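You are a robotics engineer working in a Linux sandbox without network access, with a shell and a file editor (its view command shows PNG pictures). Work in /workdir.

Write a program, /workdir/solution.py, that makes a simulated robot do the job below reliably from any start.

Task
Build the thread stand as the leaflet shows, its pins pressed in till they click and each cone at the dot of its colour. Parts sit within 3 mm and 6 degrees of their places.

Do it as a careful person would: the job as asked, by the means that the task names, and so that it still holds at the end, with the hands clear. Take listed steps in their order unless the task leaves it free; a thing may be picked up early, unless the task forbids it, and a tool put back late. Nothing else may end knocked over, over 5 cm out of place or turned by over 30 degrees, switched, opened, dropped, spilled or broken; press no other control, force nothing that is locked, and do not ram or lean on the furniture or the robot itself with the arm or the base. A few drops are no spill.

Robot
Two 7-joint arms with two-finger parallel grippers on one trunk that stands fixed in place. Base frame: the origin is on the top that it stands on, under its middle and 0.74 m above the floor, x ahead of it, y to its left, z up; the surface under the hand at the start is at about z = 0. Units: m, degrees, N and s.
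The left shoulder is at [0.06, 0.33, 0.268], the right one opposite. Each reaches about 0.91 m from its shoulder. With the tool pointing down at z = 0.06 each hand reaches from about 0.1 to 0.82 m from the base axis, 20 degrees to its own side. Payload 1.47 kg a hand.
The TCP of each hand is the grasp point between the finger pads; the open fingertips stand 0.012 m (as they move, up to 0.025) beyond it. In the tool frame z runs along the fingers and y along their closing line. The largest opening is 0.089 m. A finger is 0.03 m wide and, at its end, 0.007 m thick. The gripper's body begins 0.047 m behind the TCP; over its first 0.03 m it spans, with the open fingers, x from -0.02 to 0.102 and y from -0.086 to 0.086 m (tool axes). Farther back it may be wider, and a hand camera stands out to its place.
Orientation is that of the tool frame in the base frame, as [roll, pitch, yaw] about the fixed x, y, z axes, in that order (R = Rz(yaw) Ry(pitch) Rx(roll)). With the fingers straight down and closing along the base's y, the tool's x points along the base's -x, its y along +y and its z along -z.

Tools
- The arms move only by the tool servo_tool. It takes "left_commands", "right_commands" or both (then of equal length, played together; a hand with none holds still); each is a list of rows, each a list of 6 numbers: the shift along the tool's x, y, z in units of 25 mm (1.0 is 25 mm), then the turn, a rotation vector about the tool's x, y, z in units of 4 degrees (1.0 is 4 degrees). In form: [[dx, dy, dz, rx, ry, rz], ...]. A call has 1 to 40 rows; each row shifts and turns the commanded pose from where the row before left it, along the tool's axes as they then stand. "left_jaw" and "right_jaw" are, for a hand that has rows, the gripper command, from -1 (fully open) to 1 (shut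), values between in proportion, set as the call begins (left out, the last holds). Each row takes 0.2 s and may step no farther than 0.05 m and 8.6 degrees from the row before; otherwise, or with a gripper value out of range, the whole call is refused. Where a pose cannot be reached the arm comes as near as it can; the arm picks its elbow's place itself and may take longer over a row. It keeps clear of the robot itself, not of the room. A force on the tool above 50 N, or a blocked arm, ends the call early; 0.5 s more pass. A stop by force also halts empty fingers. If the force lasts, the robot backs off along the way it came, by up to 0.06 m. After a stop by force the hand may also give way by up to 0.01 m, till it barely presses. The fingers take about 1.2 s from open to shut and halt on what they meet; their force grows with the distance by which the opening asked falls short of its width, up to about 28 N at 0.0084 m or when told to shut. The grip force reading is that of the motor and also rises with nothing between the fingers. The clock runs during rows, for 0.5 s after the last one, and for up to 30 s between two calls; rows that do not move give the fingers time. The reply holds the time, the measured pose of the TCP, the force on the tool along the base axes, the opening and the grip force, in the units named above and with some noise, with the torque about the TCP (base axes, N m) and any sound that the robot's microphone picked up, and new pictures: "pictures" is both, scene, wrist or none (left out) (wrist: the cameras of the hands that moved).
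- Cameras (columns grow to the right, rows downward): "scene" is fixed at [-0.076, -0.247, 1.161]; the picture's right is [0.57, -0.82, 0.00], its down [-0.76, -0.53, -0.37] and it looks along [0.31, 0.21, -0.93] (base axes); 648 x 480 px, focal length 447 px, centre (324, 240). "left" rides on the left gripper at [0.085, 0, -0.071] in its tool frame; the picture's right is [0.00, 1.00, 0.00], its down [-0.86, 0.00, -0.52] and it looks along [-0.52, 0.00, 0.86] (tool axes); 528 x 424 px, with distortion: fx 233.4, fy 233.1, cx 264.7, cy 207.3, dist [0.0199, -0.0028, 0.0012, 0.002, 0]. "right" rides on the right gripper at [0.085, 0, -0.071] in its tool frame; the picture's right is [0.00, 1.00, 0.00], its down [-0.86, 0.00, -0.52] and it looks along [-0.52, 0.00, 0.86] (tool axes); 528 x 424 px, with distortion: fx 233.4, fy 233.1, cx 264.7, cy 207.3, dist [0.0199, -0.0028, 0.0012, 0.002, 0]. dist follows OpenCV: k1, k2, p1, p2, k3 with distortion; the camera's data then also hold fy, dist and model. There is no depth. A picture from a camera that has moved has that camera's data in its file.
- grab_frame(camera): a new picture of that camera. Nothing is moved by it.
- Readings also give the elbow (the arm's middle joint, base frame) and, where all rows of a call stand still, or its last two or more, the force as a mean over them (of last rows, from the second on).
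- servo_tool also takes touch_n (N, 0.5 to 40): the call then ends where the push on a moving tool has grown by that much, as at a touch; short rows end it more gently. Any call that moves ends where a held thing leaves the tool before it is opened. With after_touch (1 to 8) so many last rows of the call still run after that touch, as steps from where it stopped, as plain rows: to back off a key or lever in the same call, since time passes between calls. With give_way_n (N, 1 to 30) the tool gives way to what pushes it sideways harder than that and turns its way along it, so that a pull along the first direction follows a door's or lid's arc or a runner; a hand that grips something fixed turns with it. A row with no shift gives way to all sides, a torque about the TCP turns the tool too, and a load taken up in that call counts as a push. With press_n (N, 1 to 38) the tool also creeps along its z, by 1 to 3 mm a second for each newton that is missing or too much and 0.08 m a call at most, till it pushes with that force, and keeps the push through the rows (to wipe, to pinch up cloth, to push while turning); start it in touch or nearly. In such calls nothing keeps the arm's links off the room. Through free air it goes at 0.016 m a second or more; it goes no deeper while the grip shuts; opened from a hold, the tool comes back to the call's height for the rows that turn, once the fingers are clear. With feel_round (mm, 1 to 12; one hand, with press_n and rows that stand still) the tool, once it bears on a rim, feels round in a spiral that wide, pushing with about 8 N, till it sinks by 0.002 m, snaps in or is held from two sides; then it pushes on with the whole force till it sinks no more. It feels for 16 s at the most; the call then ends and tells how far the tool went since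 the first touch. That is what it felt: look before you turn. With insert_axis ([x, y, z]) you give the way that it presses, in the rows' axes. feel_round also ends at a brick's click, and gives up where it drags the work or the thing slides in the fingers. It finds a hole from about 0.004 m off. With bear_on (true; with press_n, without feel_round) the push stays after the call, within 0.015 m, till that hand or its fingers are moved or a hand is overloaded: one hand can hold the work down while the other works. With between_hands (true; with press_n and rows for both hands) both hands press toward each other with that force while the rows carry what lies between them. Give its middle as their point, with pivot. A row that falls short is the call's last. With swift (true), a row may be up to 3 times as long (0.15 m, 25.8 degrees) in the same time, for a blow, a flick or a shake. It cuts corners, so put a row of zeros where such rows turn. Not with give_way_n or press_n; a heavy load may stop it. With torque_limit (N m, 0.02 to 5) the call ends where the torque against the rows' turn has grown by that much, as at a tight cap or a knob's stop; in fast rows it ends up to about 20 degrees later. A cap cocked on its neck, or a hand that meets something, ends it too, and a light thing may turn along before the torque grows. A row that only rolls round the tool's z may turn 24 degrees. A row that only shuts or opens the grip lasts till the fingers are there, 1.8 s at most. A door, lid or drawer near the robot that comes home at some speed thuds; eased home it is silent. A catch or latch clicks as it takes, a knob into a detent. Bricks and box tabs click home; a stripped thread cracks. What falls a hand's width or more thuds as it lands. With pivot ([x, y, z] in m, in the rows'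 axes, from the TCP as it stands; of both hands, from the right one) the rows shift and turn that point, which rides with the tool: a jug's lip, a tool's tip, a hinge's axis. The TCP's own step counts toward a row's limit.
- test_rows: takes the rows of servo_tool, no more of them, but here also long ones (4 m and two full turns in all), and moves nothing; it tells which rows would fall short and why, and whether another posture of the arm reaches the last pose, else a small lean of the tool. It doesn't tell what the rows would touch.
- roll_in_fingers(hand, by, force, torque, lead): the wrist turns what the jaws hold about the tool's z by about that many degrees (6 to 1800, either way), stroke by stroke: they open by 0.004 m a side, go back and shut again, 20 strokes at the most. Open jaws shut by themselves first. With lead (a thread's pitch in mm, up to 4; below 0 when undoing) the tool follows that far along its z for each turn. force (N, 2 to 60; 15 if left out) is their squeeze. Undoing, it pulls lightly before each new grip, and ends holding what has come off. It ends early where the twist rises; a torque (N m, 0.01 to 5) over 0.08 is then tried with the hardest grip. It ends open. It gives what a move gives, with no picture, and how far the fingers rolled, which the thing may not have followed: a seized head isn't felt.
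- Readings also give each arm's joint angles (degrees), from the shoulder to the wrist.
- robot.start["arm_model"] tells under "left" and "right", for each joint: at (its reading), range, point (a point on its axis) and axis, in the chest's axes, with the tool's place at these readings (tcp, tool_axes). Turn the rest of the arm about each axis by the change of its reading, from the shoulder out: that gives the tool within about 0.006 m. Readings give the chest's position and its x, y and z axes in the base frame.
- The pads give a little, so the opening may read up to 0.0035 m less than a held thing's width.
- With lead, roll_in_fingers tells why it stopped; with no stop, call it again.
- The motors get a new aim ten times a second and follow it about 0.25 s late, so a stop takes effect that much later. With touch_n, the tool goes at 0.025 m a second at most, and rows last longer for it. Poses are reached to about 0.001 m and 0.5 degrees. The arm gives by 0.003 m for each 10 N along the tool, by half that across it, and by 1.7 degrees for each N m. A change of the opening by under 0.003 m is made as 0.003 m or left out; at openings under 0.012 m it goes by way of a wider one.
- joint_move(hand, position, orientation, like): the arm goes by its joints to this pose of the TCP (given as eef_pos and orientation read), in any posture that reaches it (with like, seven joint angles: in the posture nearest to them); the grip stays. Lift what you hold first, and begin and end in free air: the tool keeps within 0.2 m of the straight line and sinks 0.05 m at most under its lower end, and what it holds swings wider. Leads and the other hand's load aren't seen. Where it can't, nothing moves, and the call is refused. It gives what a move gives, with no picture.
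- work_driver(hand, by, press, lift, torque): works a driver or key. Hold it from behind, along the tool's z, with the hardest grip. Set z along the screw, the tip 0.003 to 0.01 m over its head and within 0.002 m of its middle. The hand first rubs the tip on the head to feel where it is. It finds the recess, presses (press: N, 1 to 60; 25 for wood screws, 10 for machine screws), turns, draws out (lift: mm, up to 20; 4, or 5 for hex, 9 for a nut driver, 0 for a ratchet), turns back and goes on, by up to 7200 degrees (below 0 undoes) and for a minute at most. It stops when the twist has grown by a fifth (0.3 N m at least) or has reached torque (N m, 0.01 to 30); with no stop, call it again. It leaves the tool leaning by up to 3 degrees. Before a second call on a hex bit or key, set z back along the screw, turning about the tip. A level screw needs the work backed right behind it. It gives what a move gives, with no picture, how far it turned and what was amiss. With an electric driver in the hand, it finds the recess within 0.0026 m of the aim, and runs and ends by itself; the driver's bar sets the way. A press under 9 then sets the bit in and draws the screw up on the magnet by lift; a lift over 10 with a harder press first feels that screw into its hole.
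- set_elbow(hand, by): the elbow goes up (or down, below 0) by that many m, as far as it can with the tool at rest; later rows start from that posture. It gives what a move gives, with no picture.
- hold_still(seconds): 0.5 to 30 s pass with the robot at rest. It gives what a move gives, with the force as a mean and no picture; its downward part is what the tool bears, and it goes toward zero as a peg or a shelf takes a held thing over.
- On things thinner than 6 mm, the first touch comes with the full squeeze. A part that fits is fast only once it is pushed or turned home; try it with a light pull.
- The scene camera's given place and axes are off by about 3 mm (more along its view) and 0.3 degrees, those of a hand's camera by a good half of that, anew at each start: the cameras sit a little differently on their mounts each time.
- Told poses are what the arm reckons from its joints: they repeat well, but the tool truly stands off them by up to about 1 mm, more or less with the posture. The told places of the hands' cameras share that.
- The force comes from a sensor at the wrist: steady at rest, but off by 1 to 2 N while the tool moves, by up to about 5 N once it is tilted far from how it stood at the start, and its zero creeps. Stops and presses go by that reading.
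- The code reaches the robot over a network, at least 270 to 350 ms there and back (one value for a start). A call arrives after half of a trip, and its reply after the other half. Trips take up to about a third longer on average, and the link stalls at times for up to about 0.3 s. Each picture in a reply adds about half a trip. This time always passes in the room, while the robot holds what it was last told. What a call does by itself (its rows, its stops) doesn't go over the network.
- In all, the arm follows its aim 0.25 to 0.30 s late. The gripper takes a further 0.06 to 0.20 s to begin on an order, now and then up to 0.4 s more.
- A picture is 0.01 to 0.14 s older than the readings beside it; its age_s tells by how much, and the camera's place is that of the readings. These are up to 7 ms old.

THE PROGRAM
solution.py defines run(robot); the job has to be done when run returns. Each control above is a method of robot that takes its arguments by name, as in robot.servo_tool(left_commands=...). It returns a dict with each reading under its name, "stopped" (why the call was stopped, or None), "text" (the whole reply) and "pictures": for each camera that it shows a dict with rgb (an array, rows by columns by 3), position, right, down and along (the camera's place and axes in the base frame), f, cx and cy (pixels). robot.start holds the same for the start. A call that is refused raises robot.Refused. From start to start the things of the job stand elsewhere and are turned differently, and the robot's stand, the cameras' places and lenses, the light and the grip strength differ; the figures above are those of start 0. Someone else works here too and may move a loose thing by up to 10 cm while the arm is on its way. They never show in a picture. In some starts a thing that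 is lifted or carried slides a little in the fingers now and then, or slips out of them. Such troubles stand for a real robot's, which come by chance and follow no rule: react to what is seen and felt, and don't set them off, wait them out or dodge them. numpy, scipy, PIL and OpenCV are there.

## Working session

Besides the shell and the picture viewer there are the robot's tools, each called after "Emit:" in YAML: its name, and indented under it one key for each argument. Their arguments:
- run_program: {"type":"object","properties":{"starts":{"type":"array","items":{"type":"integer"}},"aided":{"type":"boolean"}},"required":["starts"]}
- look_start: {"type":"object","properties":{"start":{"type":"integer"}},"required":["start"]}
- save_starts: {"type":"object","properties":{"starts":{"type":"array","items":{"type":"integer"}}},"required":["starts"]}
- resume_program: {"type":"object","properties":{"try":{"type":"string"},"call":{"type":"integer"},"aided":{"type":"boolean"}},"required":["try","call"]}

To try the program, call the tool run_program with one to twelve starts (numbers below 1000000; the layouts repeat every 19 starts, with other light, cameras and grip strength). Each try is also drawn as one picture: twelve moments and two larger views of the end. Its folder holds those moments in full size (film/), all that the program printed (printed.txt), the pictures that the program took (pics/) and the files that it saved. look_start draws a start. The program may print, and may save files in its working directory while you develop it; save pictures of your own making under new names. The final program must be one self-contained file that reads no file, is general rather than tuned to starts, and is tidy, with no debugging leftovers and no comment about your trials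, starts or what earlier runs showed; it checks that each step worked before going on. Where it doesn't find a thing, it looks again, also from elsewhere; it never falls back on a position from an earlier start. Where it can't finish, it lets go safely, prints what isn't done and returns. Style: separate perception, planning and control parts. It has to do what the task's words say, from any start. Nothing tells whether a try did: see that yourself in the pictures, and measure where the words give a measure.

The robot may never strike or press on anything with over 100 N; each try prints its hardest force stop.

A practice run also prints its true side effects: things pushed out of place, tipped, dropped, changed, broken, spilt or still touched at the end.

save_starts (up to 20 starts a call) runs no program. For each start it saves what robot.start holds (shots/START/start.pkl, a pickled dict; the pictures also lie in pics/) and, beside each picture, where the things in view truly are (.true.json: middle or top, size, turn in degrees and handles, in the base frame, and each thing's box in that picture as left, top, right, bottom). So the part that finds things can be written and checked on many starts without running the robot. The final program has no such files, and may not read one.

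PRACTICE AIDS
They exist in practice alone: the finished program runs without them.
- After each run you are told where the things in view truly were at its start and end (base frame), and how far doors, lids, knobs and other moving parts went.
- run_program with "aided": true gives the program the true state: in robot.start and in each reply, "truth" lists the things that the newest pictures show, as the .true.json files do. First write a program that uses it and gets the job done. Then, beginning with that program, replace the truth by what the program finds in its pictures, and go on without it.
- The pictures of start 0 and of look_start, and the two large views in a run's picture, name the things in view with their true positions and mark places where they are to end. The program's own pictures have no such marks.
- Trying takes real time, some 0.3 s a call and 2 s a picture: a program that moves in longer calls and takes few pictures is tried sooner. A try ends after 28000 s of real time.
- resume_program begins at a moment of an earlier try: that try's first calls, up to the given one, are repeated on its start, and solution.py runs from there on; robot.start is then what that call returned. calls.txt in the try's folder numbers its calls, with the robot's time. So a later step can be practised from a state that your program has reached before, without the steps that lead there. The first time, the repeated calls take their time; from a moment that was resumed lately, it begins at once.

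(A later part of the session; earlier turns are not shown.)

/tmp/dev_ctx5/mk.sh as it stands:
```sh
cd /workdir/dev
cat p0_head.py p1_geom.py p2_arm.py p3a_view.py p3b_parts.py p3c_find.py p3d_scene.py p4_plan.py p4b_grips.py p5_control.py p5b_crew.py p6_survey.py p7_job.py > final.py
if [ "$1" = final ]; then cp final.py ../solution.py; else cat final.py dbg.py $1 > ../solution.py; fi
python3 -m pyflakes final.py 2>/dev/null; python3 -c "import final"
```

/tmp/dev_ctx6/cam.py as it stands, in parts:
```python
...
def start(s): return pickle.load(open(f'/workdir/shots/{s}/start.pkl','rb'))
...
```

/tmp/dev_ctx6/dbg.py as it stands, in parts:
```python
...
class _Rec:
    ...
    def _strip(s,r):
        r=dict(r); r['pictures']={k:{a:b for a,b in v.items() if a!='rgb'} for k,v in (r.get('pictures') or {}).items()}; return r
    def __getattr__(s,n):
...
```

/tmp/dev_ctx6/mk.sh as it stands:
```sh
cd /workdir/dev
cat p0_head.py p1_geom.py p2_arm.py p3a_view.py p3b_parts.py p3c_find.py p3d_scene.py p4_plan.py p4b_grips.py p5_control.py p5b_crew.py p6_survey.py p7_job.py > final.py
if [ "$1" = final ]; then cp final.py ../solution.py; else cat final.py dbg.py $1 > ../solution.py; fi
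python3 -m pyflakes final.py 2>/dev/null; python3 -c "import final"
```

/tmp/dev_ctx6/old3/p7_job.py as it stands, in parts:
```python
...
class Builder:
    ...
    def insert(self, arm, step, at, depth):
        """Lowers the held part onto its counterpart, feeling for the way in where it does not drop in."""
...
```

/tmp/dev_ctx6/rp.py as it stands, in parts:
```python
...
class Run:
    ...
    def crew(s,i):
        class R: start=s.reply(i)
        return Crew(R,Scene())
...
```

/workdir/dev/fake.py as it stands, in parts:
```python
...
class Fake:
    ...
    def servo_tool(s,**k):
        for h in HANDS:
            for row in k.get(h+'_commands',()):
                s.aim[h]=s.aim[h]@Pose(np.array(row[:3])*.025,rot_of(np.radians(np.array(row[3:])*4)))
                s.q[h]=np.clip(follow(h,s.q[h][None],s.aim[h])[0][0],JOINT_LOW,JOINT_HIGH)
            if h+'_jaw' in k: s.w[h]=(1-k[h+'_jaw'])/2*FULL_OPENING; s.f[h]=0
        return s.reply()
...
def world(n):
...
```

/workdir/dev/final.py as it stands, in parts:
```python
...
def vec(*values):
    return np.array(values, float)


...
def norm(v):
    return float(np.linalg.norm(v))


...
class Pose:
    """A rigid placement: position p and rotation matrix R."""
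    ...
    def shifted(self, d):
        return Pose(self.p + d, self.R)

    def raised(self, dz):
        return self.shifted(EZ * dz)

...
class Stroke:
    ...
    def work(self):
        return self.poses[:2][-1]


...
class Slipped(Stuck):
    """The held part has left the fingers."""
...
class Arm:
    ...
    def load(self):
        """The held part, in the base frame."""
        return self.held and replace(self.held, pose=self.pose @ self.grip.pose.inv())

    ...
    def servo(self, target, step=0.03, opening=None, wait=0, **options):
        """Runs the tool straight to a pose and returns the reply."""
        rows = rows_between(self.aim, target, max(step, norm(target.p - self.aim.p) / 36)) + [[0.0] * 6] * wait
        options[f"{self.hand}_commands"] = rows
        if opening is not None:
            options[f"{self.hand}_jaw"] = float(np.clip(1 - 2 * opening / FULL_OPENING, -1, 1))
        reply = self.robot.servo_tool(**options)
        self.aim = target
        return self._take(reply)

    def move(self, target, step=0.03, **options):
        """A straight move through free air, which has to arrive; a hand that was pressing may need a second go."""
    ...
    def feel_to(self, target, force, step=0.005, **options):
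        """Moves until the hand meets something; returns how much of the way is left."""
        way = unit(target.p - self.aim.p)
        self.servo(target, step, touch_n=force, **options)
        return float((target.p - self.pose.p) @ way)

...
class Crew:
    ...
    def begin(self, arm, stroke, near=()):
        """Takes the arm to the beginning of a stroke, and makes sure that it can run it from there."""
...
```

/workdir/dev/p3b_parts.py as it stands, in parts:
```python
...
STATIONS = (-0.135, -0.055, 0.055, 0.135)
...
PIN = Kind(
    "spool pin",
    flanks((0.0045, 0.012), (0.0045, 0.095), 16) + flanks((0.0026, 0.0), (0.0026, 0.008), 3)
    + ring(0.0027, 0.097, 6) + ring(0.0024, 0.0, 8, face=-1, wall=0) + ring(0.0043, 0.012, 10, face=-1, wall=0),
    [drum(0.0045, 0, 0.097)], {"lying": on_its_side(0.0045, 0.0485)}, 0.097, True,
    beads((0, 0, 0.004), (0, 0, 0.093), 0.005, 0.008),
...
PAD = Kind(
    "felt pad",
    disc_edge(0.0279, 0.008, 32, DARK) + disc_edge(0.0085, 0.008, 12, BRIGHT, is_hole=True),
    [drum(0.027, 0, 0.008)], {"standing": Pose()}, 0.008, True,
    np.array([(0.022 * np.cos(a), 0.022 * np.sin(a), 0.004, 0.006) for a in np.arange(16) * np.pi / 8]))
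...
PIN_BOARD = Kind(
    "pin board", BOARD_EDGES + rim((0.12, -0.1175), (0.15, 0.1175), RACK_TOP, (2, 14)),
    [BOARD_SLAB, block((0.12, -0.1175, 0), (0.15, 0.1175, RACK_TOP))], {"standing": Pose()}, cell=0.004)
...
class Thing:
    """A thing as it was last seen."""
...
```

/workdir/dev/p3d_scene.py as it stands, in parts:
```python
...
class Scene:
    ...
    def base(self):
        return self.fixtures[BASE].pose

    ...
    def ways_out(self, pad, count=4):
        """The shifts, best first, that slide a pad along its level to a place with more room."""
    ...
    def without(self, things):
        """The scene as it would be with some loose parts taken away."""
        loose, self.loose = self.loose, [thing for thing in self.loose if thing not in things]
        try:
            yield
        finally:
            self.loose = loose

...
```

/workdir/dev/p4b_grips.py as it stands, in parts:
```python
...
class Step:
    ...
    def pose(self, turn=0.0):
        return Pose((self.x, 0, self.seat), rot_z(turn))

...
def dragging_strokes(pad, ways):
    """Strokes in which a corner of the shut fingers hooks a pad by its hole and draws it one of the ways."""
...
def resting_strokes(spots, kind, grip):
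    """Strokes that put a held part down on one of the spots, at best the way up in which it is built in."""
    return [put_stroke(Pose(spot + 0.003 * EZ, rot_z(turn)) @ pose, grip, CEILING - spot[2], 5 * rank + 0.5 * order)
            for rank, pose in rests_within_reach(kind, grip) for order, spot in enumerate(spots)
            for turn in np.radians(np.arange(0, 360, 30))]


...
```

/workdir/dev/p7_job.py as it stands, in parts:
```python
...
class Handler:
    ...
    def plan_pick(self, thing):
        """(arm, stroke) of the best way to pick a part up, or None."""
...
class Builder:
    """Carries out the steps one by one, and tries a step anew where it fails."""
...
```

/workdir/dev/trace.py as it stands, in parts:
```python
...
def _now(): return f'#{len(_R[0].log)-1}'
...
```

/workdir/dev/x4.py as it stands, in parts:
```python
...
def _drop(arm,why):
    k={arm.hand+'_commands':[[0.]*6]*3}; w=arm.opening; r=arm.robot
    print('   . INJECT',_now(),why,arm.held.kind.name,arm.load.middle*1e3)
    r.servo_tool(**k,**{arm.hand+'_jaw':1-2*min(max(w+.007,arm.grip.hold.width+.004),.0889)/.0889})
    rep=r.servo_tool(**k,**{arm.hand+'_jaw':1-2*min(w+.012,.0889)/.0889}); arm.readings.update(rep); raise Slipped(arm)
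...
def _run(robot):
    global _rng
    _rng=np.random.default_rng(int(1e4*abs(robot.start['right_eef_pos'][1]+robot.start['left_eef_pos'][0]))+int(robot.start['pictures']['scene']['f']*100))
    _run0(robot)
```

```bash
cd /workdir/dev; cat > t4.py <<'E'
import sys; sys.path.insert(0,'/workdir/dev')
from fake import *
import fake
n=int(sys.argv[1])
for px,py in [(0.106,-0.029),(0.095,0.0),(0.0,0.035),(-0.09,0.03),(0.03,-0.04),(-0.02,-0.03),(0.165,0.03)]:
    b=world(n); sc=b.scene
    for x in STATIONS: sc.built.append(Thing(PIN,Pose((x,0,.017))))
    for x in STATIONS[:3]: sc.built.append(Thing(PAD,Pose((x,0,.017))))
    sc.loose=[t for t in sc.loose if t.kind is not PAD and t.kind is not PIN]
    p=sc.base@vec(px,py,.017)
    th=Thing(PAD,Pose(p),'standing',.9,100); sc.loose.append(th)
    t=time.process_time()
    plan=b.handler.plan_pick(th)
    with sc.without([th]):
        ways=sc.ways_out(th)
        st=dragging_strokes(th,ways)
        pl=[(a.hand,b.crew.plan(a,st,least=.0005)) for a in b.crew.arms]
    print(n,px,py,'pick',plan and (plan[0].hand,round(plan[1].cost,1)),'ways',[(sc.base.R.T@w*1e3).round()[:2] for w in ways],[(h,s and (round(s.cost,1),(sc.base.R.T@(s.poses[2].p-s.poses[1].p)*1e3).round()[:2])) for h,s in pl],f'{time.process_time()-t:.0f}s',flush=True)
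E
python3 t4.py 1 & python3 t4.py 2; wait
```

```text
2 0.106 -0.029 pick ('left', np.float64(3.5)) ways [array([  4., -20.]), array([ 31., -25.]), array([ 10., -17.]), array([ -3., -20.])] [('left', (np.float64(0.5), array([  4., -20.]))), ('right', (np.float64(0.6), array([  4., -20.])))] 1s
1 0.106 -0.029 pick None ways [array([ 29., -27.]), array([  2., -20.]), array([  9., -18.]), array([ -4., -19.])] [('left', (np.float64(1.6), array([ 29., -27.]))), ('right', (np.float64(0.9), array([ 29., -27.])))] 1s
1 0.095 0.0 pick None ways [array([ 51., -48.]), array([ 9., 39.]), array([56., 42.]), array([ 18., -36.])] [('left', (np.float64(3.2), array([ 9., 39.]))), ('right', (np.float64(2.7), array([ 51., -48.])))] 2s
1 0.0 0.035 pick None ways [array([-18.,   8.]), array([19.,  6.]), array([-20.,   1.]), array([20., -1.])] [('left', (np.float64(0.6), array([-18.,   8.]))), ('right', (np.float64(0.7), array([-18.,   8.])))] 1s
2 0.095 0.0 pick None ways [array([53., 46.]), array([ 54., -44.]), array([  8., -39.]), array([ 6., 40.])] [('left', (np.float64(4.3), array([ 54., -44.]))), ('right', (np.float64(3.7), array([ 54., -44.])))] 3s
1 -0.09 0.03 pick None ways [array([-15.,  14.]), array([-18.,   8.]), array([16., 12.])] [('left', (np.float64(1.6), array([-15.,  14.]))), ('right', (np.float64(1.4), array([-15.,  14.])))] 1s
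2 0.0 0.035 pick None ways [array([19.,  7.]), array([-19.,   7.]), array([20.,  0.]), array([-20.,  -0.])] [('left', (np.float64(1.3), array([19.,  7.]))), ('right', (np.float64(2.3), array([19.,  7.])))] 2s
1 0.03 -0.04 pick ('right', np.float64(2.6)) ways [array([-11., -17.]), array([-16., -12.]), array([-38., -12.]), array([-19.,  -6.])] [('left', (np.float64(2.1), array([-11., -17.]))), ('right', (np.float64(0.8), array([-11., -17.])))] 1s
2 -0.09 0.03 pick None ways [array([-10.,  17.]), array([-16.,  13.]), array([15., 13.]), array([-19.,   7.])] [('left', (np.float64(2.1), array([-10.,  17.]))), ('right', (np.float64(1.7), array([-10.,  17.])))] 2s
1 -0.02 -0.03 pick None ways [array([ 29., -27.]), array([  9., -18.]), array([  2., -20.]), array([ 15., -14.])] [('left', (np.float64(3.5), array([ 29., -27.]))), ('right', (np.float64(1.6), array([ 29., -27.])))] 2s
2 0.03 -0.04 pick None ways [array([-10., -17.]), array([-37., -14.]), array([-15., -13.]), array([-19.,  -7.])] [('left', (np.float64(1.0), array([-10., -17.]))), ('right', (np.float64(0.9), array([-10., -17.])))] 1s
2 -0.02 -0.03 pick None ways [array([ 31., -25.]), array([  4., -20.]), array([ 10., -17.]), array([ -3., -20.])] [('left', (np.float64(0.9), array([ 31., -25.]))), ('right', (np.float64(1.0), array([ 31., -25.])))] 1s
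1 0.165 0.03 pick ('right', np.float64(2.7)) ways [array([-15.,  14.]), array([-18.,   8.]), array([-20.,   1.]), array([-70.,   4.])] [('left', (np.float64(1.3), array([-15.,  14.]))), ('right', (np.float64(0.9), array([-15.,  14.])))] 1s
2 0.165 0.03 pick ('left', np.float64(2.4)) ways [array([-10.,  17.]), array([-16.,  13.]), array([-38.,  13.]), array([-19.,   7.])] [('left', (np.float64(3.4), array([-10.,  17.]))), ('right', (np.float64(4.6), array([-10.,  17.])))] 2s
```

```bash
cd /workdir/dev; cat > t5.py <<'E'
import sys; sys.path.insert(0,'/workdir/dev')
from fake import *
import fake
n=int(sys.argv[1])
b=world(n); sc=b.scene
for x in STATIONS: sc.built.append(Thing(PIN,Pose((x,0,.017))))
sc.loose=[t for t in sc.loose if t.kind is not PAD and t.kind is not PIN]
out=[f'{n} base {sc.base.p}']
for py in (.045,.035,0,-.035,-.045,-.057,-.1):
    row=''
    for px in np.arange(-.16,.161,.02):
        p=sc.base@vec(px,py,.017 if py>-.07 else 0)
        if min(norm(vec(px-x,py,0)) for x in STATIONS+(0,))<.034: row+='  . '; continue
        th=Thing(PAD,Pose(p),'standing',.9,100); sc.loose.append(th)
        plan=b.handler.plan_pick(th); sc.loose.remove(th)
        row+=f'{plan[1].cost:4.0f}' if plan else '  X '
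    out.append(f'{py:6.3f} {row}')
print('\n'.join(out))
E
python3 t5.py 1 & python3 t5.py 2; wait; grep -n "def room_at" -B2 -A22 p3d_scene.py
```

```text
2 base [ 0.28 -0.07  0.  ]
 0.045    0   1   1   1   1   1   1   1   1   1   1   1   1   0   1   2  X 
 0.035    2  X   X    2   3  X   X    3   2   3  X   X    3   2  X   X    3
 0.000   .   .   .   X   .   .   .   .   .   .   .   .   .   X   .   .   . 
-0.035    2  X   X    2   2  X   X    2   1   3  X   X    3   2  X   X    2
-0.045    0   1   2   0   2   2   1   0   0   0   0   2   1   1   1   1   0
-0.057    1   1   0   0   0   1   0   0   0   0   0   0   1   1   0   0   0
-0.100    3  X    2   1   1   1   1   1   1   0   0   1   1   1   1   1   1
1 base [ 0.3 -0.1  0. ]
 0.045    1   2   2   0   2   2   1   0   1   0   1   1   1   1   2  X   X 
 0.035    2  X   X    3   3  X   X    2   2   3  X   X    2   2  X   X   X 
 0.000   .   .   .   X   .   .   .   .   .   .   .   .   .   X   .   .   . 
-0.035    2  X   X    2   3  X   X    3   2   2  X   X    3   2  X   X    5
-0.045    1   2   2   1   1   1   1   1   0   1   1   1   2   1   1   1   3
-0.057    1   1   1   1   1   1   1   1   0   0   0   0   1   0   0   0   2
-0.100    3   3   3   2   2   2   1   1   1   1   0   0   1   1   0   0   1
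70-        return (points[..., 0] > 0.02 + border) & (points[..., 1] > right + border)
71-
72:    def room_at(self, points, level=BOARD_TOP):
73-        """How far points are from anything that stands up from a level."""
74-        solids = self.solids() + self.furniture + COLUMNS + HEAD_POST + self.supports()
75-        tall = [solid for solid in solids if solid.pose.p[2] + np.abs(solid.pose.R[2]) @ solid.half > level + 0.003]
76-        return np.min([solid.distance(points) for solid in tall], 0)
77-
78-    def open_spots(self, kind, near, count=6):
79-        """Level places, nearest to a point first, with room for a part and for a hand around it."""
80-        grid = np.array([(x, y, 0.03) for x in np.arange(0.18, 0.5, 0.03) for y in np.arange(-0.6, 0.6, 0.03)])
81-        grid = grid[self.is_on_table(grid, 0.14)]
82-        boards = [self.fixtures[board].solids[0] for board in (PIN_BOARD, CONE_BOARD)]
83-        edge = np.min([np.abs(replace(board, half=board.half + EZ).distance(grid)) for board in boards], 0)
84-        costs = (np.linalg.norm((grid - near)[:, :2], axis=1) + 50 * np.maximum(kind.half_length - edge, 0)
85-                 + 10 * np.maximum(kind.half_length + 0.07 - self.room_at(grid), 0))
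86-        spots = []
87-        for spot in grid[np.argsort(costs)]:
88-            if len(spots) < count and all(norm((spot - other)[:2]) > 0.08 for other in spots):
89-                spots.append(vec(*spot[:2], self.level_at(spot)))
90-        return spots
91-
92-    def ways_out(self, pad, count=4):
93-        """The shifts, best first, that slide a pad along its level to a place with more room."""
94-        level, rated = self.level_at(pad.middle), []
```

```bash
cd /workdir/dev; cat > x5.py <<'E'
# ---- fault injection 5: pads dropped between the pins and on the pin rack
def _drop(arm,why):
    k={arm.hand+'_commands':[[0.]*6]*3}; w=arm.opening; r=arm.robot
    print('   . INJECT',_now(),why,arm.held.kind.name,arm.load.middle*1e3)
    r.servo_tool(**k,**{arm.hand+'_jaw':1-2*min(max(w+.007,arm.grip.hold.width+.004),.0889)/.0889})
    rep=r.servo_tool(**k,**{arm.hand+'_jaw':1-2*min(w+.012,.0889)/.0889}); arm.readings.update(rep); raise Slipped(arm)
_done=set()
_al=Builder.align
def _align(b,arm,w,step,seat):
    if step.kind is PAD and step.x not in _done:
        _done.add(step.x); sc=b.scene; i=STATIONS.index(step.x)
        if i in (0,2,3):
            side=_rng.choice([-1,1])
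            goal={0:vec(-.095,_rng.uniform(-.015,.015),0),2:vec(.055+_rng.uniform(-.02,.02),side*.037,0),3:vec(.106,side*.029,0)}[i]
            d=sc.base@goal-arm.load.middle; d[2]=0
            arm.move(arm.aim.shifted(d),step=.02); arm.feel_to(arm.aim.raised(-.03),3); _drop(arm,f'plate {goal}')
    return _al(b,arm,w,step,seat)
Builder.align=_align
_bi=Builder.build_in
def _build_in(b,arm,step,wary):
    if step.kind is PAD and STATIONS.index(step.x)==1 and 'rack' not in _done:
        _done.add('rack'); goal=b.scene.fixtures[PIN_BOARD].pose@vec(.135+_rng.uniform(-.004,.004),_rng.uniform(-.08,.08),.04)
        st=b.crew.plan(arm,resting_strokes([goal],PAD,arm.grip),least=.001)
        if st:
            b.crew.begin(arm,st); arm.move(st.work.raised(.015),step=.02); _drop(arm,'rack')
    return _bi(b,arm,step,wary)
Builder.build_in=_build_in
_run0=_run
def _run(robot):
    global _rng
    _rng=np.random.default_rng(int(1e4*abs(robot.start['right_eef_pos'][1]+robot.start['left_eef_pos'][0]))+int(robot.start['pictures']['scene']['f']*100))
    _run0(robot)
E
cat dbg.py; cat trace.py x5.py > x5all.py; sh mk.sh x5all.py
```

```text
# ---------------- dev wrapper ----------------
import pickle as _pk, time as _tm, traceback as _tb
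_run=run
class _Rec:
    def __init__(s,r): s._r=r; s.Refused=r.Refused; s.start=r.start; s.log=[('start',{},s._strip(r.start))]; s.t=0
    def _strip(s,r):
        r=dict(r); r['pictures']={k:{a:b for a,b in v.items() if a!='rgb'} for k,v in (r.get('pictures') or {}).items()}; return r
    def __getattr__(s,n):
        def f(**k):
            try: r=getattr(s._r,n)(**k)
            except s.Refused as e:
                s.log.append((n,k,str(e))); print('   REFUSED',n,e); raise
            s.log.append((n,k,s._strip(r))); return r
        return f
def run(robot):
    import io,contextlib
    r=_Rec(robot); t=_tm.process_time(); out=io.StringIO()
    with contextlib.redirect_stdout(out):
        try: _run(r)
        except Exception: print(_tb.format_exc())
    _pk.dump(r.log,open('log.pkl','wb')); open('trace.txt','w').write(out.getvalue())
    L=[l for l in out.getvalue().splitlines() if not l.startswith('   ') and not l.endswith(': done')]
    print('\n'.join(l[:110] for l in L[-4:]),'cpu',round(_tm.process_time()-t))
```

Emit:
run_program:
  starts: [160,161,162,163,164,165]
  aided: true

```text
start 160: the program ran to its end; ended at 1433 s after 620 calls; force stops 0; side effects: none; picture: runs/027_start160/film.png
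truly, at the start (base frame, m): thread stand base middle [0.294, 0.09, 0.024], turned 160.0 degrees; felt pad middle [0.245, 0.52, 0.013], turned -90.0 degrees; cone holder middle [0.438, 0.635, 0.02], turned -2.0 degrees; blue overlocking cone middle [0.086, -0.166, 0.055], turned 67.0 degrees; felt pad middle [0.245, 0.41, 0.013], turned -90.0 degrees; cone holder middle [0.42, 0.498, 0.029], turned -90.0 degrees; green overlocking cone middle [0.293, -0.244, 0.064], turned -3.0 degrees; felt pad middle [0.333, 0.52, 0.013], turned -90.0 degrees; cone holder middle [0.42, 0.431, 0.029], turned -90.0 degrees; red overlocking cone middle [0.265, -0.115, 0.064], turned -90.0 degrees; felt pad middle [0.333, 0.41, 0.013], turned -90.0 degrees; cone holder middle [0.42, 0.364, 0.029], turned -90.0 degrees; yellow overlocking cone middle [0.374, -0.168, 0.064], turned -165.0 degrees; guide mast middle [0.49, -0.185, 0.109], turned -90.0 degrees; thread guide middle [0.365, -0.306, 0.023], turned 0.0 degrees; spool pin middle [0.5, 0.565, 0.057], turned -90.0 degrees
truly, at the end (base frame, m): thread stand base middle [0.294, 0.09, 0.024], turned 160.0 degrees; felt pad middle [0.343, 0.066, 0.026], turned -148.0 degrees; cone holder middle [0.438, 0.635, 0.02], turned -2.0 degrees; blue overlocking cone middle [0.086, -0.166, 0.055], turned 67.0 degrees; felt pad middle [0.42, 0.039, 0.026], turned -131.0 degrees; cone holder middle [0.419, 0.497, 0.029], turned -90.0 degrees; green overlocking cone middle [0.293, -0.244, 0.064], turned -3.0 degrees; felt pad middle [0.24, 0.103, 0.021], turned 149.0 degrees; cone holder middle [0.418, 0.43, 0.029], turned -90.0 degrees; red overlocking cone middle [0.265, -0.115, 0.064], turned -90.0 degrees; felt pad middle [0.382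, 0.051, 0.021], turned -130.0 degrees; cone holder middle [0.418, 0.363, 0.029], turned -90.0 degrees; yellow overlocking cone middle [0.374, -0.168, 0.064], turned -165.0 degrees; guide mast middle [0.49, -0.185, 0.109], turned -90.0 degrees; thread guide middle [0.365, -0.306, 0.023], turned 0.0 degrees; spool pin middle [0.165, 0.129, 0.066], turned -169.0 degrees
felt pad 2: the felt pad has slipped out of the left hand
felt pad 3: the felt pad has slipped out of the left hand
felt pad 4: the fingers met something on their way to the felt pad
Giving up: no felt pad is to be seen. Not done: felt pad 4, cone holder 1, cone holder 2, cone holder 3, cone  cpu 267

start 161: the program ran to its end; ended at 1256 s after 558 calls; force stops 0; side effects: none; picture: runs/027_start161/film.png
truly, at the start (base frame, m): thread stand base middle [0.304, 0.101, 0.024], turned 150.0 degrees; felt pad middle [0.245, 0.52, 0.013], turned -90.0 degrees; cone holder middle [0.455, 0.663, 0.02], turned 150.0 degrees; blue overlocking cone middle [0.109, -0.162, 0.055], turned -82.0 degrees; felt pad middle [0.245, 0.41, 0.013], turned -90.0 degrees; cone holder middle [0.42, 0.498, 0.029], turned -90.0 degrees; green overlocking cone middle [0.348, -0.218, 0.064], turned 98.0 degrees; felt pad middle [0.333, 0.52, 0.013], turned -90.0 degrees; cone holder middle [0.42, 0.431, 0.029], turned -90.0 degrees; red overlocking cone middle [0.265, -0.115, 0.064], turned -90.0 degrees; felt pad middle [0.333, 0.41, 0.013], turned -90.0 degrees; cone holder middle [0.42, 0.364, 0.029], turned -90.0 degrees; yellow overlocking cone middle [0.375, -0.115, 0.064], turned -90.0 degrees; guide mast middle [0.49, -0.185, 0.109], turned -90.0 degrees; thread guide middle [0.318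, -0.334, 0.022], turned 156.0 degrees; spool pin middle [0.5, 0.565, 0.057], turned -90.0 degrees
truly, at the end (base frame, m): thread stand base middle [0.304, 0.101, 0.024], turned 150.0 degrees; felt pad middle [0.253, 0.122, 0.021], turned 147.0 degrees; blue overlocking cone middle [0.418, 0.03, 0.08], turned -132.0 degrees; felt pad middle [0.349, 0.069, 0.021], turned -140.0 degrees; green overlocking cone middle [0.348, 0.069, 0.08], turned 128.0 degrees; felt pad middle [0.184, 0.162, 0.021], turned 130.0 degrees; red overlocking cone middle [0.254, 0.122, 0.08], turned -79.0 degrees; felt pad middle [0.418, 0.028, 0.021], turned -170.0 degrees; yellow overlocking cone middle [0.183, 0.163, 0.08], turned -40.0 degrees; guide mast middle [0.301, 0.096, 0.117], turned -30.0 degrees; thread guide middle [0.301, 0.095, 0.214], turned 151.0 degrees; pin board middle [0.363, 0.464, 0.019], turned -90.0 degrees
felt pad 2: the felt pad has slipped out of the left hand
felt pad 3: the felt pad has slipped out of the left hand
felt pad 4: the felt pad has slipped out of the left hand
The thread stand is built. cpu 115

start 162: the program ran to its end; ended at 1913 s after 813 calls; force stops 0; side effects: none; picture: runs/027_start162/film.png
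truly, at the start (base frame, m): thread stand base middle [0.254, -0.017, 0.024], turned -150.0 degrees; felt pad middle [0.195, 0.37, 0.013], turned -90.0 degrees; cone holder middle [0.442, 0.54, 0.02], turned 70.0 degrees; blue overlocking cone middle [0.201, -0.393, 0.064], turned 175.0 degrees; felt pad middle [0.195, 0.26, 0.013], turned -90.0 degrees; cone holder middle [0.37, 0.348, 0.029], turned -90.0 degrees; green overlocking cone middle [0.288, -0.382, 0.064], turned 29.0 degrees; felt pad middle [0.283, 0.37, 0.013], turned -90.0 degrees; cone holder middle [0.367, 0.497, 0.02], turned 133.0 degrees; felt pad middle [0.283, 0.26, 0.013], turned -90.0 degrees; cone holder middle [0.37, 0.214, 0.029], turned -90.0 degrees; yellow overlocking cone middle [0.331, -0.28, 0.064], turned -41.0 degrees; guide mast middle [0.436, -0.339, 0.109], turned -91.0 degrees; thread guide middle [0.309, -0.458, 0.023], turned -1.0 degrees; spool pin middle [0.45, 0.415, 0.057], turned -90.0 degrees; spool pin middle [0.45, 0.348, 0.057], turned -90.0 degrees
truly, at the end (base frame, m): thread stand base middle [0.254, -0.017, 0.024], turned -150.0 degrees; felt pad middle [0.209, -0.049, 0.021], turned -146.0 degrees; cone holder middle [0.442, 0.54, 0.02], turned 70.0 degrees; blue overlocking cone middle [0.201, -0.393, 0.064], turned 175.0 degrees; cone holder middle [0.37, 0.348, 0.029], turned -90.0 degrees; green overlocking cone middle [0.288, -0.382, 0.064], turned 29.0 degrees; felt pad middle [0.304, 0.005, 0.026], turned -171.0 degrees; cone holder middle [0.367, 0.497, 0.02], turned 133.0 degrees; red overlocking cone middle [0.175, -0.264, 0.064], turned -28.0 degrees; cone holder middle [0.37, 0.214, 0.029], turned -90.0 degrees; yellow overlocking cone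 middle [0.361, -0.152, 0.055], turned -11.0 degrees; guide mast middle [0.436, -0.339, 0.109], turned -91.0 degrees; thread guide middle [0.309, -0.458, 0.023], turned -1.0 degrees; spool pin middle [0.139, -0.089, 0.066], turned 160.0 degrees; spool pin middle [0.209, -0.05, 0.066], turned -140.0 degrees; spool pin middle [0.304, 0.005, 0.065], turned -120.0 degrees
felt pad 2: the left hand cannot get to the place
felt pad 3: the felt pad has slipped out of the left hand
felt pad 4: a felt pad is not where it was
Giving up: no felt pad is to be seen. Not done: felt pad 4, cone holder 1, cone holder 2, cone holder 3, cone  cpu 379

start 163: the program ran to its end; ended at 1538 s after 694 calls; force stops 0; side effects: none; picture: runs/027_start163/film.png
truly, at the start (base frame, m): thread stand base middle [0.25, -0.121, 0.024], turned -98.0 degrees; felt pad middle [0.245, 0.27, 0.013], turned -90.0 degrees; cone holder middle [0.449, 0.408, 0.02], turned 10.0 degrees; blue overlocking cone middle [0.245, -0.482, 0.064], turned 124.0 degrees; felt pad middle [0.245, 0.16, 0.013], turned -90.0 degrees; cone holder middle [0.42, 0.248, 0.029], turned -90.0 degrees; green overlocking cone middle [0.339, -0.487, 0.064], turned -164.0 degrees; felt pad middle [0.333, 0.27, 0.013], turned -90.0 degrees; cone holder middle [0.42, 0.181, 0.029], turned -90.0 degrees; red overlocking cone middle [0.265, -0.365, 0.064], turned -90.0 degrees; felt pad middle [0.333, 0.16, 0.013], turned -90.0 degrees; cone holder middle [0.42, 0.114, 0.029], turned -90.0 degrees; yellow overlocking cone middle [0.412, -0.355, 0.064], turned 25.0 degrees; guide mast middle [0.49, -0.435, 0.109], turned -90.0 degrees; thread guide middle [0.275, -0.576, 0.022], turned -171.0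 degrees; spool pin middle [0.5, 0.315, 0.057], turned -90.0 degrees
truly, at the end (base frame, m): thread stand base middle [0.25, -0.121, 0.024], turned -98.0 degrees; felt pad middle [0.263, -0.067, 0.021], turned -148.0 degrees; blue overlocking cone middle [0.273, 0.012, 0.08], turned 168.0 degrees; felt pad middle [0.274, 0.012, 0.021], turned -106.0 degrees; green overlocking cone middle [0.263, -0.066, 0.08], turned -82.0 degrees; felt pad middle [0.248, -0.176, 0.021], turned -146.0 degrees; red overlocking cone middle [0.246, -0.175, 0.08], turned -48.0 degrees; felt pad middle [0.237, -0.256, 0.021], turned -93.0 degrees; yellow overlocking cone middle [0.236, -0.255, 0.08], turned 48.0 degrees; guide mast middle [0.256, -0.122, 0.117], turned -98.0 degrees; thread guide middle [0.256, -0.122, 0.214], turned 81.0 degrees; thread stand leaflet middle [0.64, 0.275, 0.133], turned -90.0 degrees; pin board middle [0.365, 0.215, 0.019], turned -90.0 degrees; cone board middle [0.365, -0.455, 0.02], turned -90.0 degrees
felt pad 3: the felt pad has slipped out of the left hand
felt pad 4: the left hand cannot get to the place
felt pad 4: the felt pad has slipped out of the left hand
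The thread stand is built. cpu 219

start 164: the program ran to its end; ended at 1329 s after 587 calls; force stops 0; side effects: none; picture: runs/027_start164/film.png
truly, at the start (base frame, m): thread stand base middle [0.274, -0.051, 0.024], turned -164.0 degrees; felt pad middle [0.195, 0.37, 0.013], turned -90.0 degrees; cone holder middle [0.392, 0.494, 0.02], turned -148.0 degrees; blue overlocking cone middle [0.17, -0.332, 0.064], turned 0.0 degrees; felt pad middle [0.195, 0.26, 0.013], turned -90.0 degrees; cone holder middle [0.37, 0.348, 0.029], turned -90.0 degrees; green overlocking cone middle [0.288, -0.365, 0.064], turned 8.0 degrees; felt pad middle [0.283, 0.37, 0.013], turned -90.0 degrees; cone holder middle [0.37, 0.281, 0.029], turned -90.0 degrees; red overlocking cone middle [0.215, -0.261, 0.064], turned -89.0 degrees; felt pad middle [0.283, 0.26, 0.013], turned -90.0 degrees; cone holder middle [0.37, 0.214, 0.029], turned -90.0 degrees; yellow overlocking cone middle [0.356, -0.259, 0.064], turned -151.0 degrees; guide mast middle [0.441, -0.327, 0.109], turned -89.0 degrees; thread guide middle [0.318, -0.45, 0.023], turned 1.0 degrees; spool pin middle [0.45, 0.415, 0.057], turned -90.0 degrees
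truly, at the end (base frame, m): thread stand base middle [0.274, -0.05, 0.024], turned -164.0 degrees; felt pad middle [0.222, -0.072, 0.021], turned -97.0 degrees; blue overlocking cone middle [0.404, -0.017, 0.08], turned -85.0 degrees; felt pad middle [0.329, -0.042, 0.021], turned -84.0 degrees; green overlocking cone middle [0.328, -0.04, 0.08], turned 43.0 degrees; felt pad middle [0.146, -0.093, 0.021], turned -104.0 degrees; red overlocking cone middle [0.223, -0.069, 0.08], turned -71.0 degrees; felt pad middle [0.405, -0.02, 0.021], turned -102.0 degrees; yellow overlocking cone middle [0.147, -0.092, 0.08], turned -114.0 degrees; guide mast middle [0.276, -0.056, 0.117], turned 16.0 degrees; thread guide middle [0.276, -0.056, 0.214], turned 16.0 degrees; thread stand leaflet middle [0.595, 0.388, 0.133], turned -91.0 degrees; pin board middle [0.314, 0.315, 0.019], turned -90.0 degrees; cone board middle [0.313, -0.354, 0.02], turned -87.0 degrees
felt pad 2: the felt pad has slipped out of the left hand
felt pad 3: the felt pad has slipped out of the left hand
felt pad 4: the felt pad has slipped out of the left hand
The thread stand is built. cpu 123

start 165: the program ran to its end; ended at 1866 s after 810 calls; force stops 0; side effects: none; picture: runs/027_start165/film.png
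truly, at the start (base frame, m): thread stand base middle [0.31, -0.17, 0.024], turned -90.0 degrees; felt pad middle [0.245, 0.22, 0.013], turned -90.0 degrees; cone holder middle [0.421, 0.351, 0.02], turned -51.0 degrees; blue overlocking cone middle [0.099, -0.497, 0.055], turned -132.0 degrees; felt pad middle [0.245, 0.11, 0.013], turned -90.0 degrees; cone holder middle [0.42, 0.198, 0.029], turned -90.0 degrees; green overlocking cone middle [0.325, -0.52, 0.064], turned 3.0 degrees; felt pad middle [0.333, 0.22, 0.013], turned -90.0 degrees; cone holder middle [0.42, 0.131, 0.029], turned -90.0 degrees; red overlocking cone middle [0.227, -0.401, 0.064], turned -68.0 degrees; felt pad middle [0.333, 0.11, 0.013], turned -90.0 degrees; cone holder middle [0.42, 0.064, 0.029], turned -90.0 degrees; yellow overlocking cone middle [0.349, -0.416, 0.064], turned -148.0 degrees; guide mast middle [0.49, -0.485, 0.109], turned -90.0 degrees; thread guide middle [0.365, -0.606, 0.023], turned 0.0 degrees; spool pin middle [0.5, 0.265, 0.057], turned -90.0 degrees
truly, at the end (base frame, m): thread stand base middle [0.31, -0.17, 0.024], turned -90.0 degrees; felt pad middle [0.317, -0.224, 0.027], turned 10.0 degrees; blue overlocking cone middle [0.317, -0.037, 0.08], turned -3.0 degrees; felt pad middle [0.317, -0.305, 0.021], turned -101.0 degrees; green overlocking cone middle [0.316, -0.115, 0.072], turned 75.0 degrees; felt pad middle [0.276, -0.231, 0.021], turned -134.0 degrees; red overlocking cone middle [0.322, -0.225, 0.086], turned -18.0 degrees; felt pad middle [0.317, -0.035, 0.021], turned -76.0 degrees; yellow overlocking cone middle [0.317, -0.304, 0.08], turned -139.0 degrees; guide mast middle [0.316, -0.17, 0.117], turned 90.0 degrees; thread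 guide middle [0.316, -0.17, 0.214], turned 90.0 degrees; thread stand leaflet middle [0.64, 0.225, 0.133], turned -90.0 degrees; pin board middle [0.364, 0.165, 0.019], turned -90.0 degrees
felt pad 3: the felt pad has slipped out of the left hand
felt pad 4: the felt pad lies otherwise than it seemed from afar
felt pad 4: the felt pad has slipped out of the right hand
The thread stand is built. cpu 271
```

```bash
cd /workdir; cat dev/tr.sh; grep -n "felt pad 1" runs/027_start160/trace.txt | head -1; awk '/spool pin 4: done/{f=1} f' runs/027_start160/trace.txt | cut -c1-210 | head -150
```

```text
grep -v "sight_base\|begin \|post_watcher\|^  File\|^    \|^Trace\|^$\|^During\|truth #[0-9]* \[\]\| spot \|REFUSED\|<run_path>" /workdir/runs/$1/trace.txt | sed 's/^   \. //; s/spool //g; s/ (stopped in.*//; s/overlocking //' | cut -c1-${2:-130}
103:felt pad 1: the felt pad has slipped out of the left hand
spool pin 4: done
   . #132 begin left cost 0.5 q[   6.  -34.   10.   23.    7.   57. -160.]
   . #133 sight felt pad/st [331.3 407.9  13.3] s0.82/41 d [-2.3 -0.7  0.3] up1.00 TRUE[-0.3  1.1 -0.3] t0
   . #134 sight felt pad/st [331.5 408.1  13. ] s0.77/82 d [ 0.2  0.2 -0.3] up1.00 TRUE[-0.5  0.9 -0. ] t0
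   . #135 feel_to 5N left 0.5 z 0.0331 F[-0.7, -0.1, 0.6] w0.0722
   . #135 take felt pad/st [331.2 408.4  13.3] s0.63/43 d [-0.3  0.3  0.3]
   . #136 close_on left w0.0507 g9.0 lean 0 hold [0. 0. 4.] play 0.018
felt pad 1: the felt pad has slipped out of the left hand
   . #139 feel_to 20N left -0.2 z 0.1476 F[-0.5, 0.1, 0.4] w0.0722
   . #140 feel_to 20N left 0.5 z 0.1491 F[0.1, 0.1, 0.0] w0.0888
   . #144 spot felt pad/st [243.7 408.   13. ] s0.94/82; felt pad/st [331.9 407.   13. ] s0.91/79; felt pad/st [333.3 518.6  13. ] s0.90/118; felt pad/st [244.1 518.   13. ] s0.90/81
   . #145 begin left cost 0.3 q[ 17. -34.  -1.  23.  -1.  57. -74.]
   . #146 sight felt pad/st [331.9 407.1  13. ] s0.96/42 d [0.  0.1 0. ] up1.00 TRUE[-0.9  0.9  0. ] t0
   . #147 sight felt pad/st [331.9 407.1  13. ] s0.93/84 d [-0.  0.  0.] up1.00 TRUE[-0.9  0.9  0. ] t0
   . #148 feel_to 5N left -0.2 z 0.0324 F[-0.7, 0.1, 0.4] w0.0722
   . #148 take felt pad/st [331.1 406.4  13.2] s0.21/44 d [-0.8 -0.7  0.2]
   . #150 feel_to 20N left 0.4 z 0.0922 F[-0.6, 0.2, 0.3] w0.0722
felt pad 1: the felt pad is not between the fingers
   . #151 feel_to 20N left -0.0 z 0.1526 F[-0.6, 0.3, 0.5] w0.0722
   . #155 spot felt pad/st [243.7 408.   13. ] s0.96/82; felt pad/st [334.9 376.8  13. ] s0.93/82; felt pad/st [331.9 517.7  13. ] s0.92/82; felt pad/st [244.1 517.9  13. ] s0.90/80
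   . #156 begin left cost 0.3 q[  12.  -36.   -2.   22.   -2.   57. -139.]
   . #157 sight felt pad/st [334.8 376.7  13.3] s0.89/42 d [-0.  -0.1  0.3] up1.00 TRUE[ 0.2  1.3 -0.3] t0
   . #158 sight felt pad/st [335.2 377.1  13. ] s0.77/85 d [ 0.4  0.4 -0.3] up1.00 TRUE[-0.2  0.9  0. ] t0
   . #159 feel_to 5N left 0.4 z 0.0330 F[-0.6, 0.3, 0.5] w0.0722
   . #159 take felt pad/st [334.6 377.5  12.7] s0.63/42 d [-0.6  0.4 -0.3]
   . #162 feel_to 20N left -0.4 z 0.0930 F[-0.7, 0.1, 0.7] w0.0718
felt pad 1: the fingers did not close on the felt pad
   . #163 feel_to 20N left -0.9 z 0.1535 F[-0.8, 0.2, 0.6] w0.0718
   . #167 spot felt pad/st [243.7 408.   13. ] s0.96/82; felt pad/st [331.9 517.7  13. ] s0.92/82; felt pad/st [244.1 517.9  13. ] s0.90/80; felt pad/st [334.7 376.   13. ] s0.90/76
   . #168 begin left cost 0.3 q[ 10. -36.  -1.  22.  -1.  57. -80.]
   . #169 sight felt pad/st [334.9 376.   13. ] s0.95/42 d [0.3 0.  0. ] up1.00 TRUE[-0.9  1.  -0. ] t0
   . #170 sight felt pad/st [334.8 375.9  13. ] s0.93/84 d [-0.1 -0.1 -0. ] up1.00 TRUE[-0.8  1.1  0. ] t0
   . #171 feel_to 5N left -0.5 z 0.0321 F[-0.5, 0.0, 0.5] w0.0718
   . #171 take felt pad/st [334.7 376.6  12.7] s0.77/43 d [-0.1  0.6 -0.3]
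   . #172 close_on left w0.0492 g3.6 lean 0 hold [0. 0. 4.] play 0.018
   . #174 begin left cost 0.9 q[-30.   2.  -9.  56.   0.  55. -90.]
   . #175 sight_base [-0.   0.5 -1.3] s0.88/135
   . #178 post_watcher [   0.  -225.3  129.5]
   . #180 feel_to 3N left 0.2 z 0.1465 F[-0.6, 0.0, 0.5] w0.0488
   . INJECT #180 plate [-0.1  0.   0. ] felt pad [381.2  49.7 126.9]
felt pad 1: the felt pad has slipped out of the left hand
   . #188 sight_base [ 0.2 -0.3 -2.2] s0.86/195
   . #188 sight_built felt pad 2v d[2.2 0.5 5.1] tilt 0.2 s0.13/78 TRUE[-37.3  13.5   0. ] t0
   . #192 spot felt pad/st [382.3  49.2  21. ] s0.97/75; felt pad/st [243.7 408.   13. ] s0.96/82; felt pad/st [331.9 517.7  13. ] s0.92/82; felt pad/st [244.1 517.9  13. ] s0.90/80
   . #199 begin left cost 2.0 q[ -59.  -47.   53.   29. -141.  -67.  -24.]
   . #200 sight felt pad/st [242.9 408.1  13.2] s0.86/41 d [-0.8  0.1  0.2] up1.00 TRUE[ 0.1  0.9 -0.2] t0
   . #201 sight felt pad/st [243.  408.5  13.2] s0.77/83 d [0.1 0.3 0. ] up1.00 TRUE[ 0.   0.5 -0.2] t0
   . #202 feel_to 5N left -0.5 z 0.0323 F[-0.8, 0.0, 0.3] w0.0718
   . #202 take felt pad/st [242.9 408.7  13.2] s0.60/43 d [-0.1  0.3 -0. ]
   . #203 close_on left w0.0496 g4.3 lean 0 hold [0. 0. 4.] play 0.018
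   . #206 begin left cost 1.7 q[ -18.   34.  -33.   96. -160.  -68.   -5.]
   . #207 sight_base [ 0.3 -0.3 -2.4] s0.90/69
   . #209 post_watcher [  -0.8 -293.6  170.7]
   . #210 sight_base [ 0.1  0.  -2.2] s0.90/68
   . #211 sight_base [ 0.3 -0.8 -0.8] s0.91/135
   . #212 sight_base [ 0.   0.1 -2.2] s0.91/68
   . #213 sight_base [ 0.3 -0.9 -0.8] s0.91/134
   . #214 sight_base [-0.3 -0.2 -2.2] s0.90/66
   . #215 sight_base [ 0.6 -0.6 -0.8] s0.91/133
   . #215 refit_held felt pad d[-1.2 -0.7  1.5] r[-0.4 -1.6  0.2] foot[ 0.4 -1.5 -1.5] s0.63/188 TRUE[-0.1  2.1  1.4] t1
   . #218 feel_to 5N left -0.1 z 0.1311 F[-0.7, 0.0, 0.5] w0.0496
   . #219 feel_to 5N left -0.1 z 0.0701 F[-0.9, 0.0, 0.5] w0.0496
   . #222 sight_base [ 0.1  0.2 -2.3] s0.89/136
   . #222 sight_built felt pad 2v d[-1.1  0.1  5.2] tilt 9.5 s0.78/85 TRUE[0.8 1.5 6. ] t12
felt pad 1: done
   . #228 begin left cost 1.3 q[ 21. -24.  13.  30.   6.  54.  -1.]
   . #229 sight felt pad/st [332.6 518.3  13. ] s0.95/41 d [0.7 0.6 0. ] up1.00 TRUE[-0.6  0.7 -0. ] t0
   . #230 sight felt pad/st [332.5 518.5  13. ] s0.90/83 d [-0.1  0.2 -0. ] up1.00 TRUE[-0.5  0.5  0. ] t0
   . #231 feel_to 5N left -0.2 z 0.0324 F[-0.9, 0.2, 0.8] w0.0725
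   . #231 take felt pad/st [332.  518.8  12.8] s0.69/42 d [-0.5  0.3 -0.2]
   . #232 close_on left w0.0481 g4.8 lean 0 hold [0. 0. 4.] play 0.018
   . #234 begin left cost 0.5 q[15.  6.  8. 60. -1. 55. -7.]
   . INJECT #235 rack felt pad [503.  513.9  61.9]
felt pad 2: the felt pad has slipped out of the left hand
   . #239 feel_to 20N left 0.3 z 0.1615 F[-1.0, -0.2, 0.7] w0.0722
   . #243 spot felt pad/st [244.1 517.9  13. ] s0.90/80; felt pad/st [502.5 514.4  42. ] s0.69/79
   . #247 spot felt pad/st [244.1 517.9  13. ] s0.90/80; felt pad/st [502.4 514.1  42. ] s0.72/79
   . #251 spot felt pad/st [244.1 517.9  13. ] s0.90/80; felt pad/st [502.9 514.9  42. ] s0.78/81
   . #255 spot felt pad/st [243.7 517.9  13. ] s0.91/75; felt pad/st [502.9 514.9  42. ] s0.78/81
   . #259 spot felt pad/st [243.7 517.9  13. ] s0.91/75; felt pad/st [502.9 514.9  42. ] s0.78/81
   . #263 spot felt pad/st [243.7 517.9  13. ] s0.91/75; felt pad/st [502.9 514.9  42. ] s0.78/81
   . #264 begin left cost 0.9 q[  36.  -40.    9.   19.    7.   59. -110.]
   . #265 sight felt pad/st [244.2 518.5  13.2] s0.92/42 d [0.4 0.6 0.2] up1.00 TRUE[-0.2  0.5 -0.2] t0
   . #266 sight felt pad/st [244.2 518.6  13. ] s0.85/83 d [ 0.1  0.1 -0.2] up1.00 TRUE[-0.2  0.4 -0. ] t0
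   . #267 feel_to 5N left 0.0 z 0.0326 F[-0.9, -0.3, 0.4] w0.0722
   . #267 take felt pad/st [243.8 519.1  13. ] s0.61/42 d [-0.5  0.5 -0. ]
   . #268 close_on left w0.0492 g3.5 lean 0 hold [0. 0. 4.] play 0.018
   . #270 begin left cost 0.6 q[ -21.  -13.  -21.   42.   -6.   54. -129.]
   . #271 sight_base [-0.3  0.4 -1. ] s0.86/131
   . #273 post_watcher [-112.9 -195.   129.6]
   . #274 sight_base [ 0.  -0.  -0.9] s0.87/131
   . #275 sight_base [-0.1 -0.2 -0.1] s0.86/118
   . #276 sight_base [-0.  -0.1 -0.8] s0.85/123
   . #277 sight_base [-0.1 -0.2 -0.2] s0.86/120
   . #278 sight_base [-0.1 -0.  -0.7] s0.85/119
   . #279 sight_base [ 0.  -0.1 -0.2] s0.86/119
   . #279 refit_held felt pad d[-0.1 -0.   0.2] r[-0.5 -0.5  0.3] foot[-0.  -0.1 -0.2] s0.65/188 TRUE[-0.   1.4  0. ] t0
   . #282 feel_to 5N left -0.7 z 0.1300 F[-0.8, -0.2, 0.5] w0.0492
   . #283 feel_to 5N left -0.4 z 0.0693 F[-0.9, -0.3, 0.4] w0.0492
   . #286 sight_base [ 0.2 -0.  -0.7] s0.83/244
   . #286 sight_built felt pad 2v d[-0.6 -1.2  8.1] tilt 2.3 s0.50/85 TRUE[-1.2  1.8  5. ] t11
felt pad 2: done
   . #287 begin left cost 0.5 q[  13.    6.   10.   60.   -1.   54. -146.]
   . #288 sight felt pad/st [501.5 514.9  42.8] s0.64/40 d [-1.4  0.   0.8] up1.00 TRUE[ 0.5  0.1 -1.8] t0
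   . #289 sight felt pad/st [501.6 514.7  42. ] s0.63/84 d [ 0.1 -0.2 -0.8] up1.00 TRUE[ 0.4  0.3 -1. ] t0
   . #290 feel_to 5N left -0.6 z 0.0610 F[-1.3, -0.3, 0.4] w0.0722
   . #290 take felt pad/st [501.3 514.6  41.3] s0.56/43 d [-0.3 -0.1 -0.7]
   . #291 close_on left w0.0488 g2.7 lean 0 hold [0. 0. 4.] play 0.018
   . #293 begin left cost 0.7 q[ -44.  -33.   -8.   25.   -5.   58. -138.]
   . #294 sight_base [ 0.4  0.1 -0.9] s0.85/136
   . #297 feel_to 3N left -0.2 z 0.1464 F[-0.9, -0.1, 0.6] w0.0496
   . INJECT #297 plate [ 0. -0.  0.] felt pad [261.8 133.4 126.9]
felt pad 3: the felt pad has slipped out of the left hand
   . #305 sight_base [ 0.  -0.2 -1.5] s0.76/259
   . #305 sight_built felt pad 2v d[-1.1 -3.5  1. ] tilt 1.1 s0.18/79 TRUE[21.9 33.1  0. ] t0
   . #309 spot felt pad/st [261.8 131.8  21. ] s0.96/79
   . #313 spot felt pad/st [261.8 131.8  21. ] s0.96/79
   . #317 spot felt pad/st [261.8 131.8  21. ] s0.96/79
   . #321 spot felt pad/st [261.8 131.8  21. ] s0.96/79
   . #323 spot felt pad/st [261.8 131.8  21. ] s0.96/79
   . #327 spot felt pad/st [261.8 131.8  21. ] s0.96/79
   . #332 spot felt pad/st [261.8 131.8  21. ] s0.96/79
   . #336 spot felt pad/st [261.8 131.8  21. ] s0.96/79
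   . #340 spot felt pad/st [261.8 131.8  21. ] s0.96/79
   . #341 begin left cost 0.8 q[-30. -11.  13.  40. -30.  84. 144.]
   . #342 sight felt pad/st [261.8 131.8  21. ] s0.00/0 d [0. 0. 0.] up1.00 TRUE[0.2 2.2 0. ] t0
   . #343 feel_to 5N left 1.3 z 0.0471 F[-0.8, -0.9, 0.9] w0.0
   . #344 feel_to 5N left 0.4 z 0.0481 F[-2.0, -2.4, 4.8] w0.0
   . #345 feel_to 20N left -0.2 z 0.1660 F[-0.7, -0.7, 0.8] w0.0
   . #345 shove felt pad/st [261.8 131.8  21. ] s0.00/79
   . #349 spot felt pad/st [269.3 146.2  21. ] s0.91/78
   . #353 spot felt pad/st [269.2 146.3  21. ] s0.93/71
   . #357 spot felt pad/st [269.2 146.3  21. ] s0.93/71
   . #363 spot felt pad/st [269.2 146.3  21. ] s0.93/71
   . #367 spot felt pad/st [269.2 146.3  21. ] s0.93/71
   . #371 spot felt pad/st [269.2 146.3  21. ] s0.93/71
   . #377 spot felt pad/st [269.2 146.3  21. ] s0.93/71; felt pad/st [415.3  31.9  35.9] s0.56/39
   . #379 begin left cost 0.6 q[-43. -36.   2.  22.   1.  57.  88.]
   . #380 sight felt pad/st [269.1 146.4  21. ] s0.88/38 d [-0.1  0.1  0. ] up1.00 TRUE[-0.1  1.6  0. ] t0
   . #381 sight felt pad/st [269.1 146.3  21.3] s0.84/66 d [-0.1 -0.1  0.3] up1.00 TRUE[-0.1  1.7 -0.3] t0
   . #382 feel_to 5N left 0.1 z 0.0409 F[-0.6, -0.4, 1.2] w0.0722
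   . #382 take felt pad/st [269.2 146.6  21.4] s0.75/23 d [0.2 0.3 0.1]
   . #383 close_on left w0.0496 g5.2 lean 0 hold [0. 0. 4.] play 0.018
   . #385 begin left cost 0.1 q[-51. -33.  -1.  25.  -0.  58. 118.]
   . #386 sight_base [ 0.  -0.2 -1.9] s0.90/74
   . #388 post_watcher [ 194.4 -111.4  129.1]
   . #389 sight_base [-0.2  0.2 -2. ] s0.91/74
   . #390 sight_base [ 0.5 -0.9 -0.4] s0.92/131
   . #391 sight_base [-0.1 -0.1 -1.4] s0.90/87
   . #392 sight_base [ 0.5 -0.7 -0.4] s0.91/131
```

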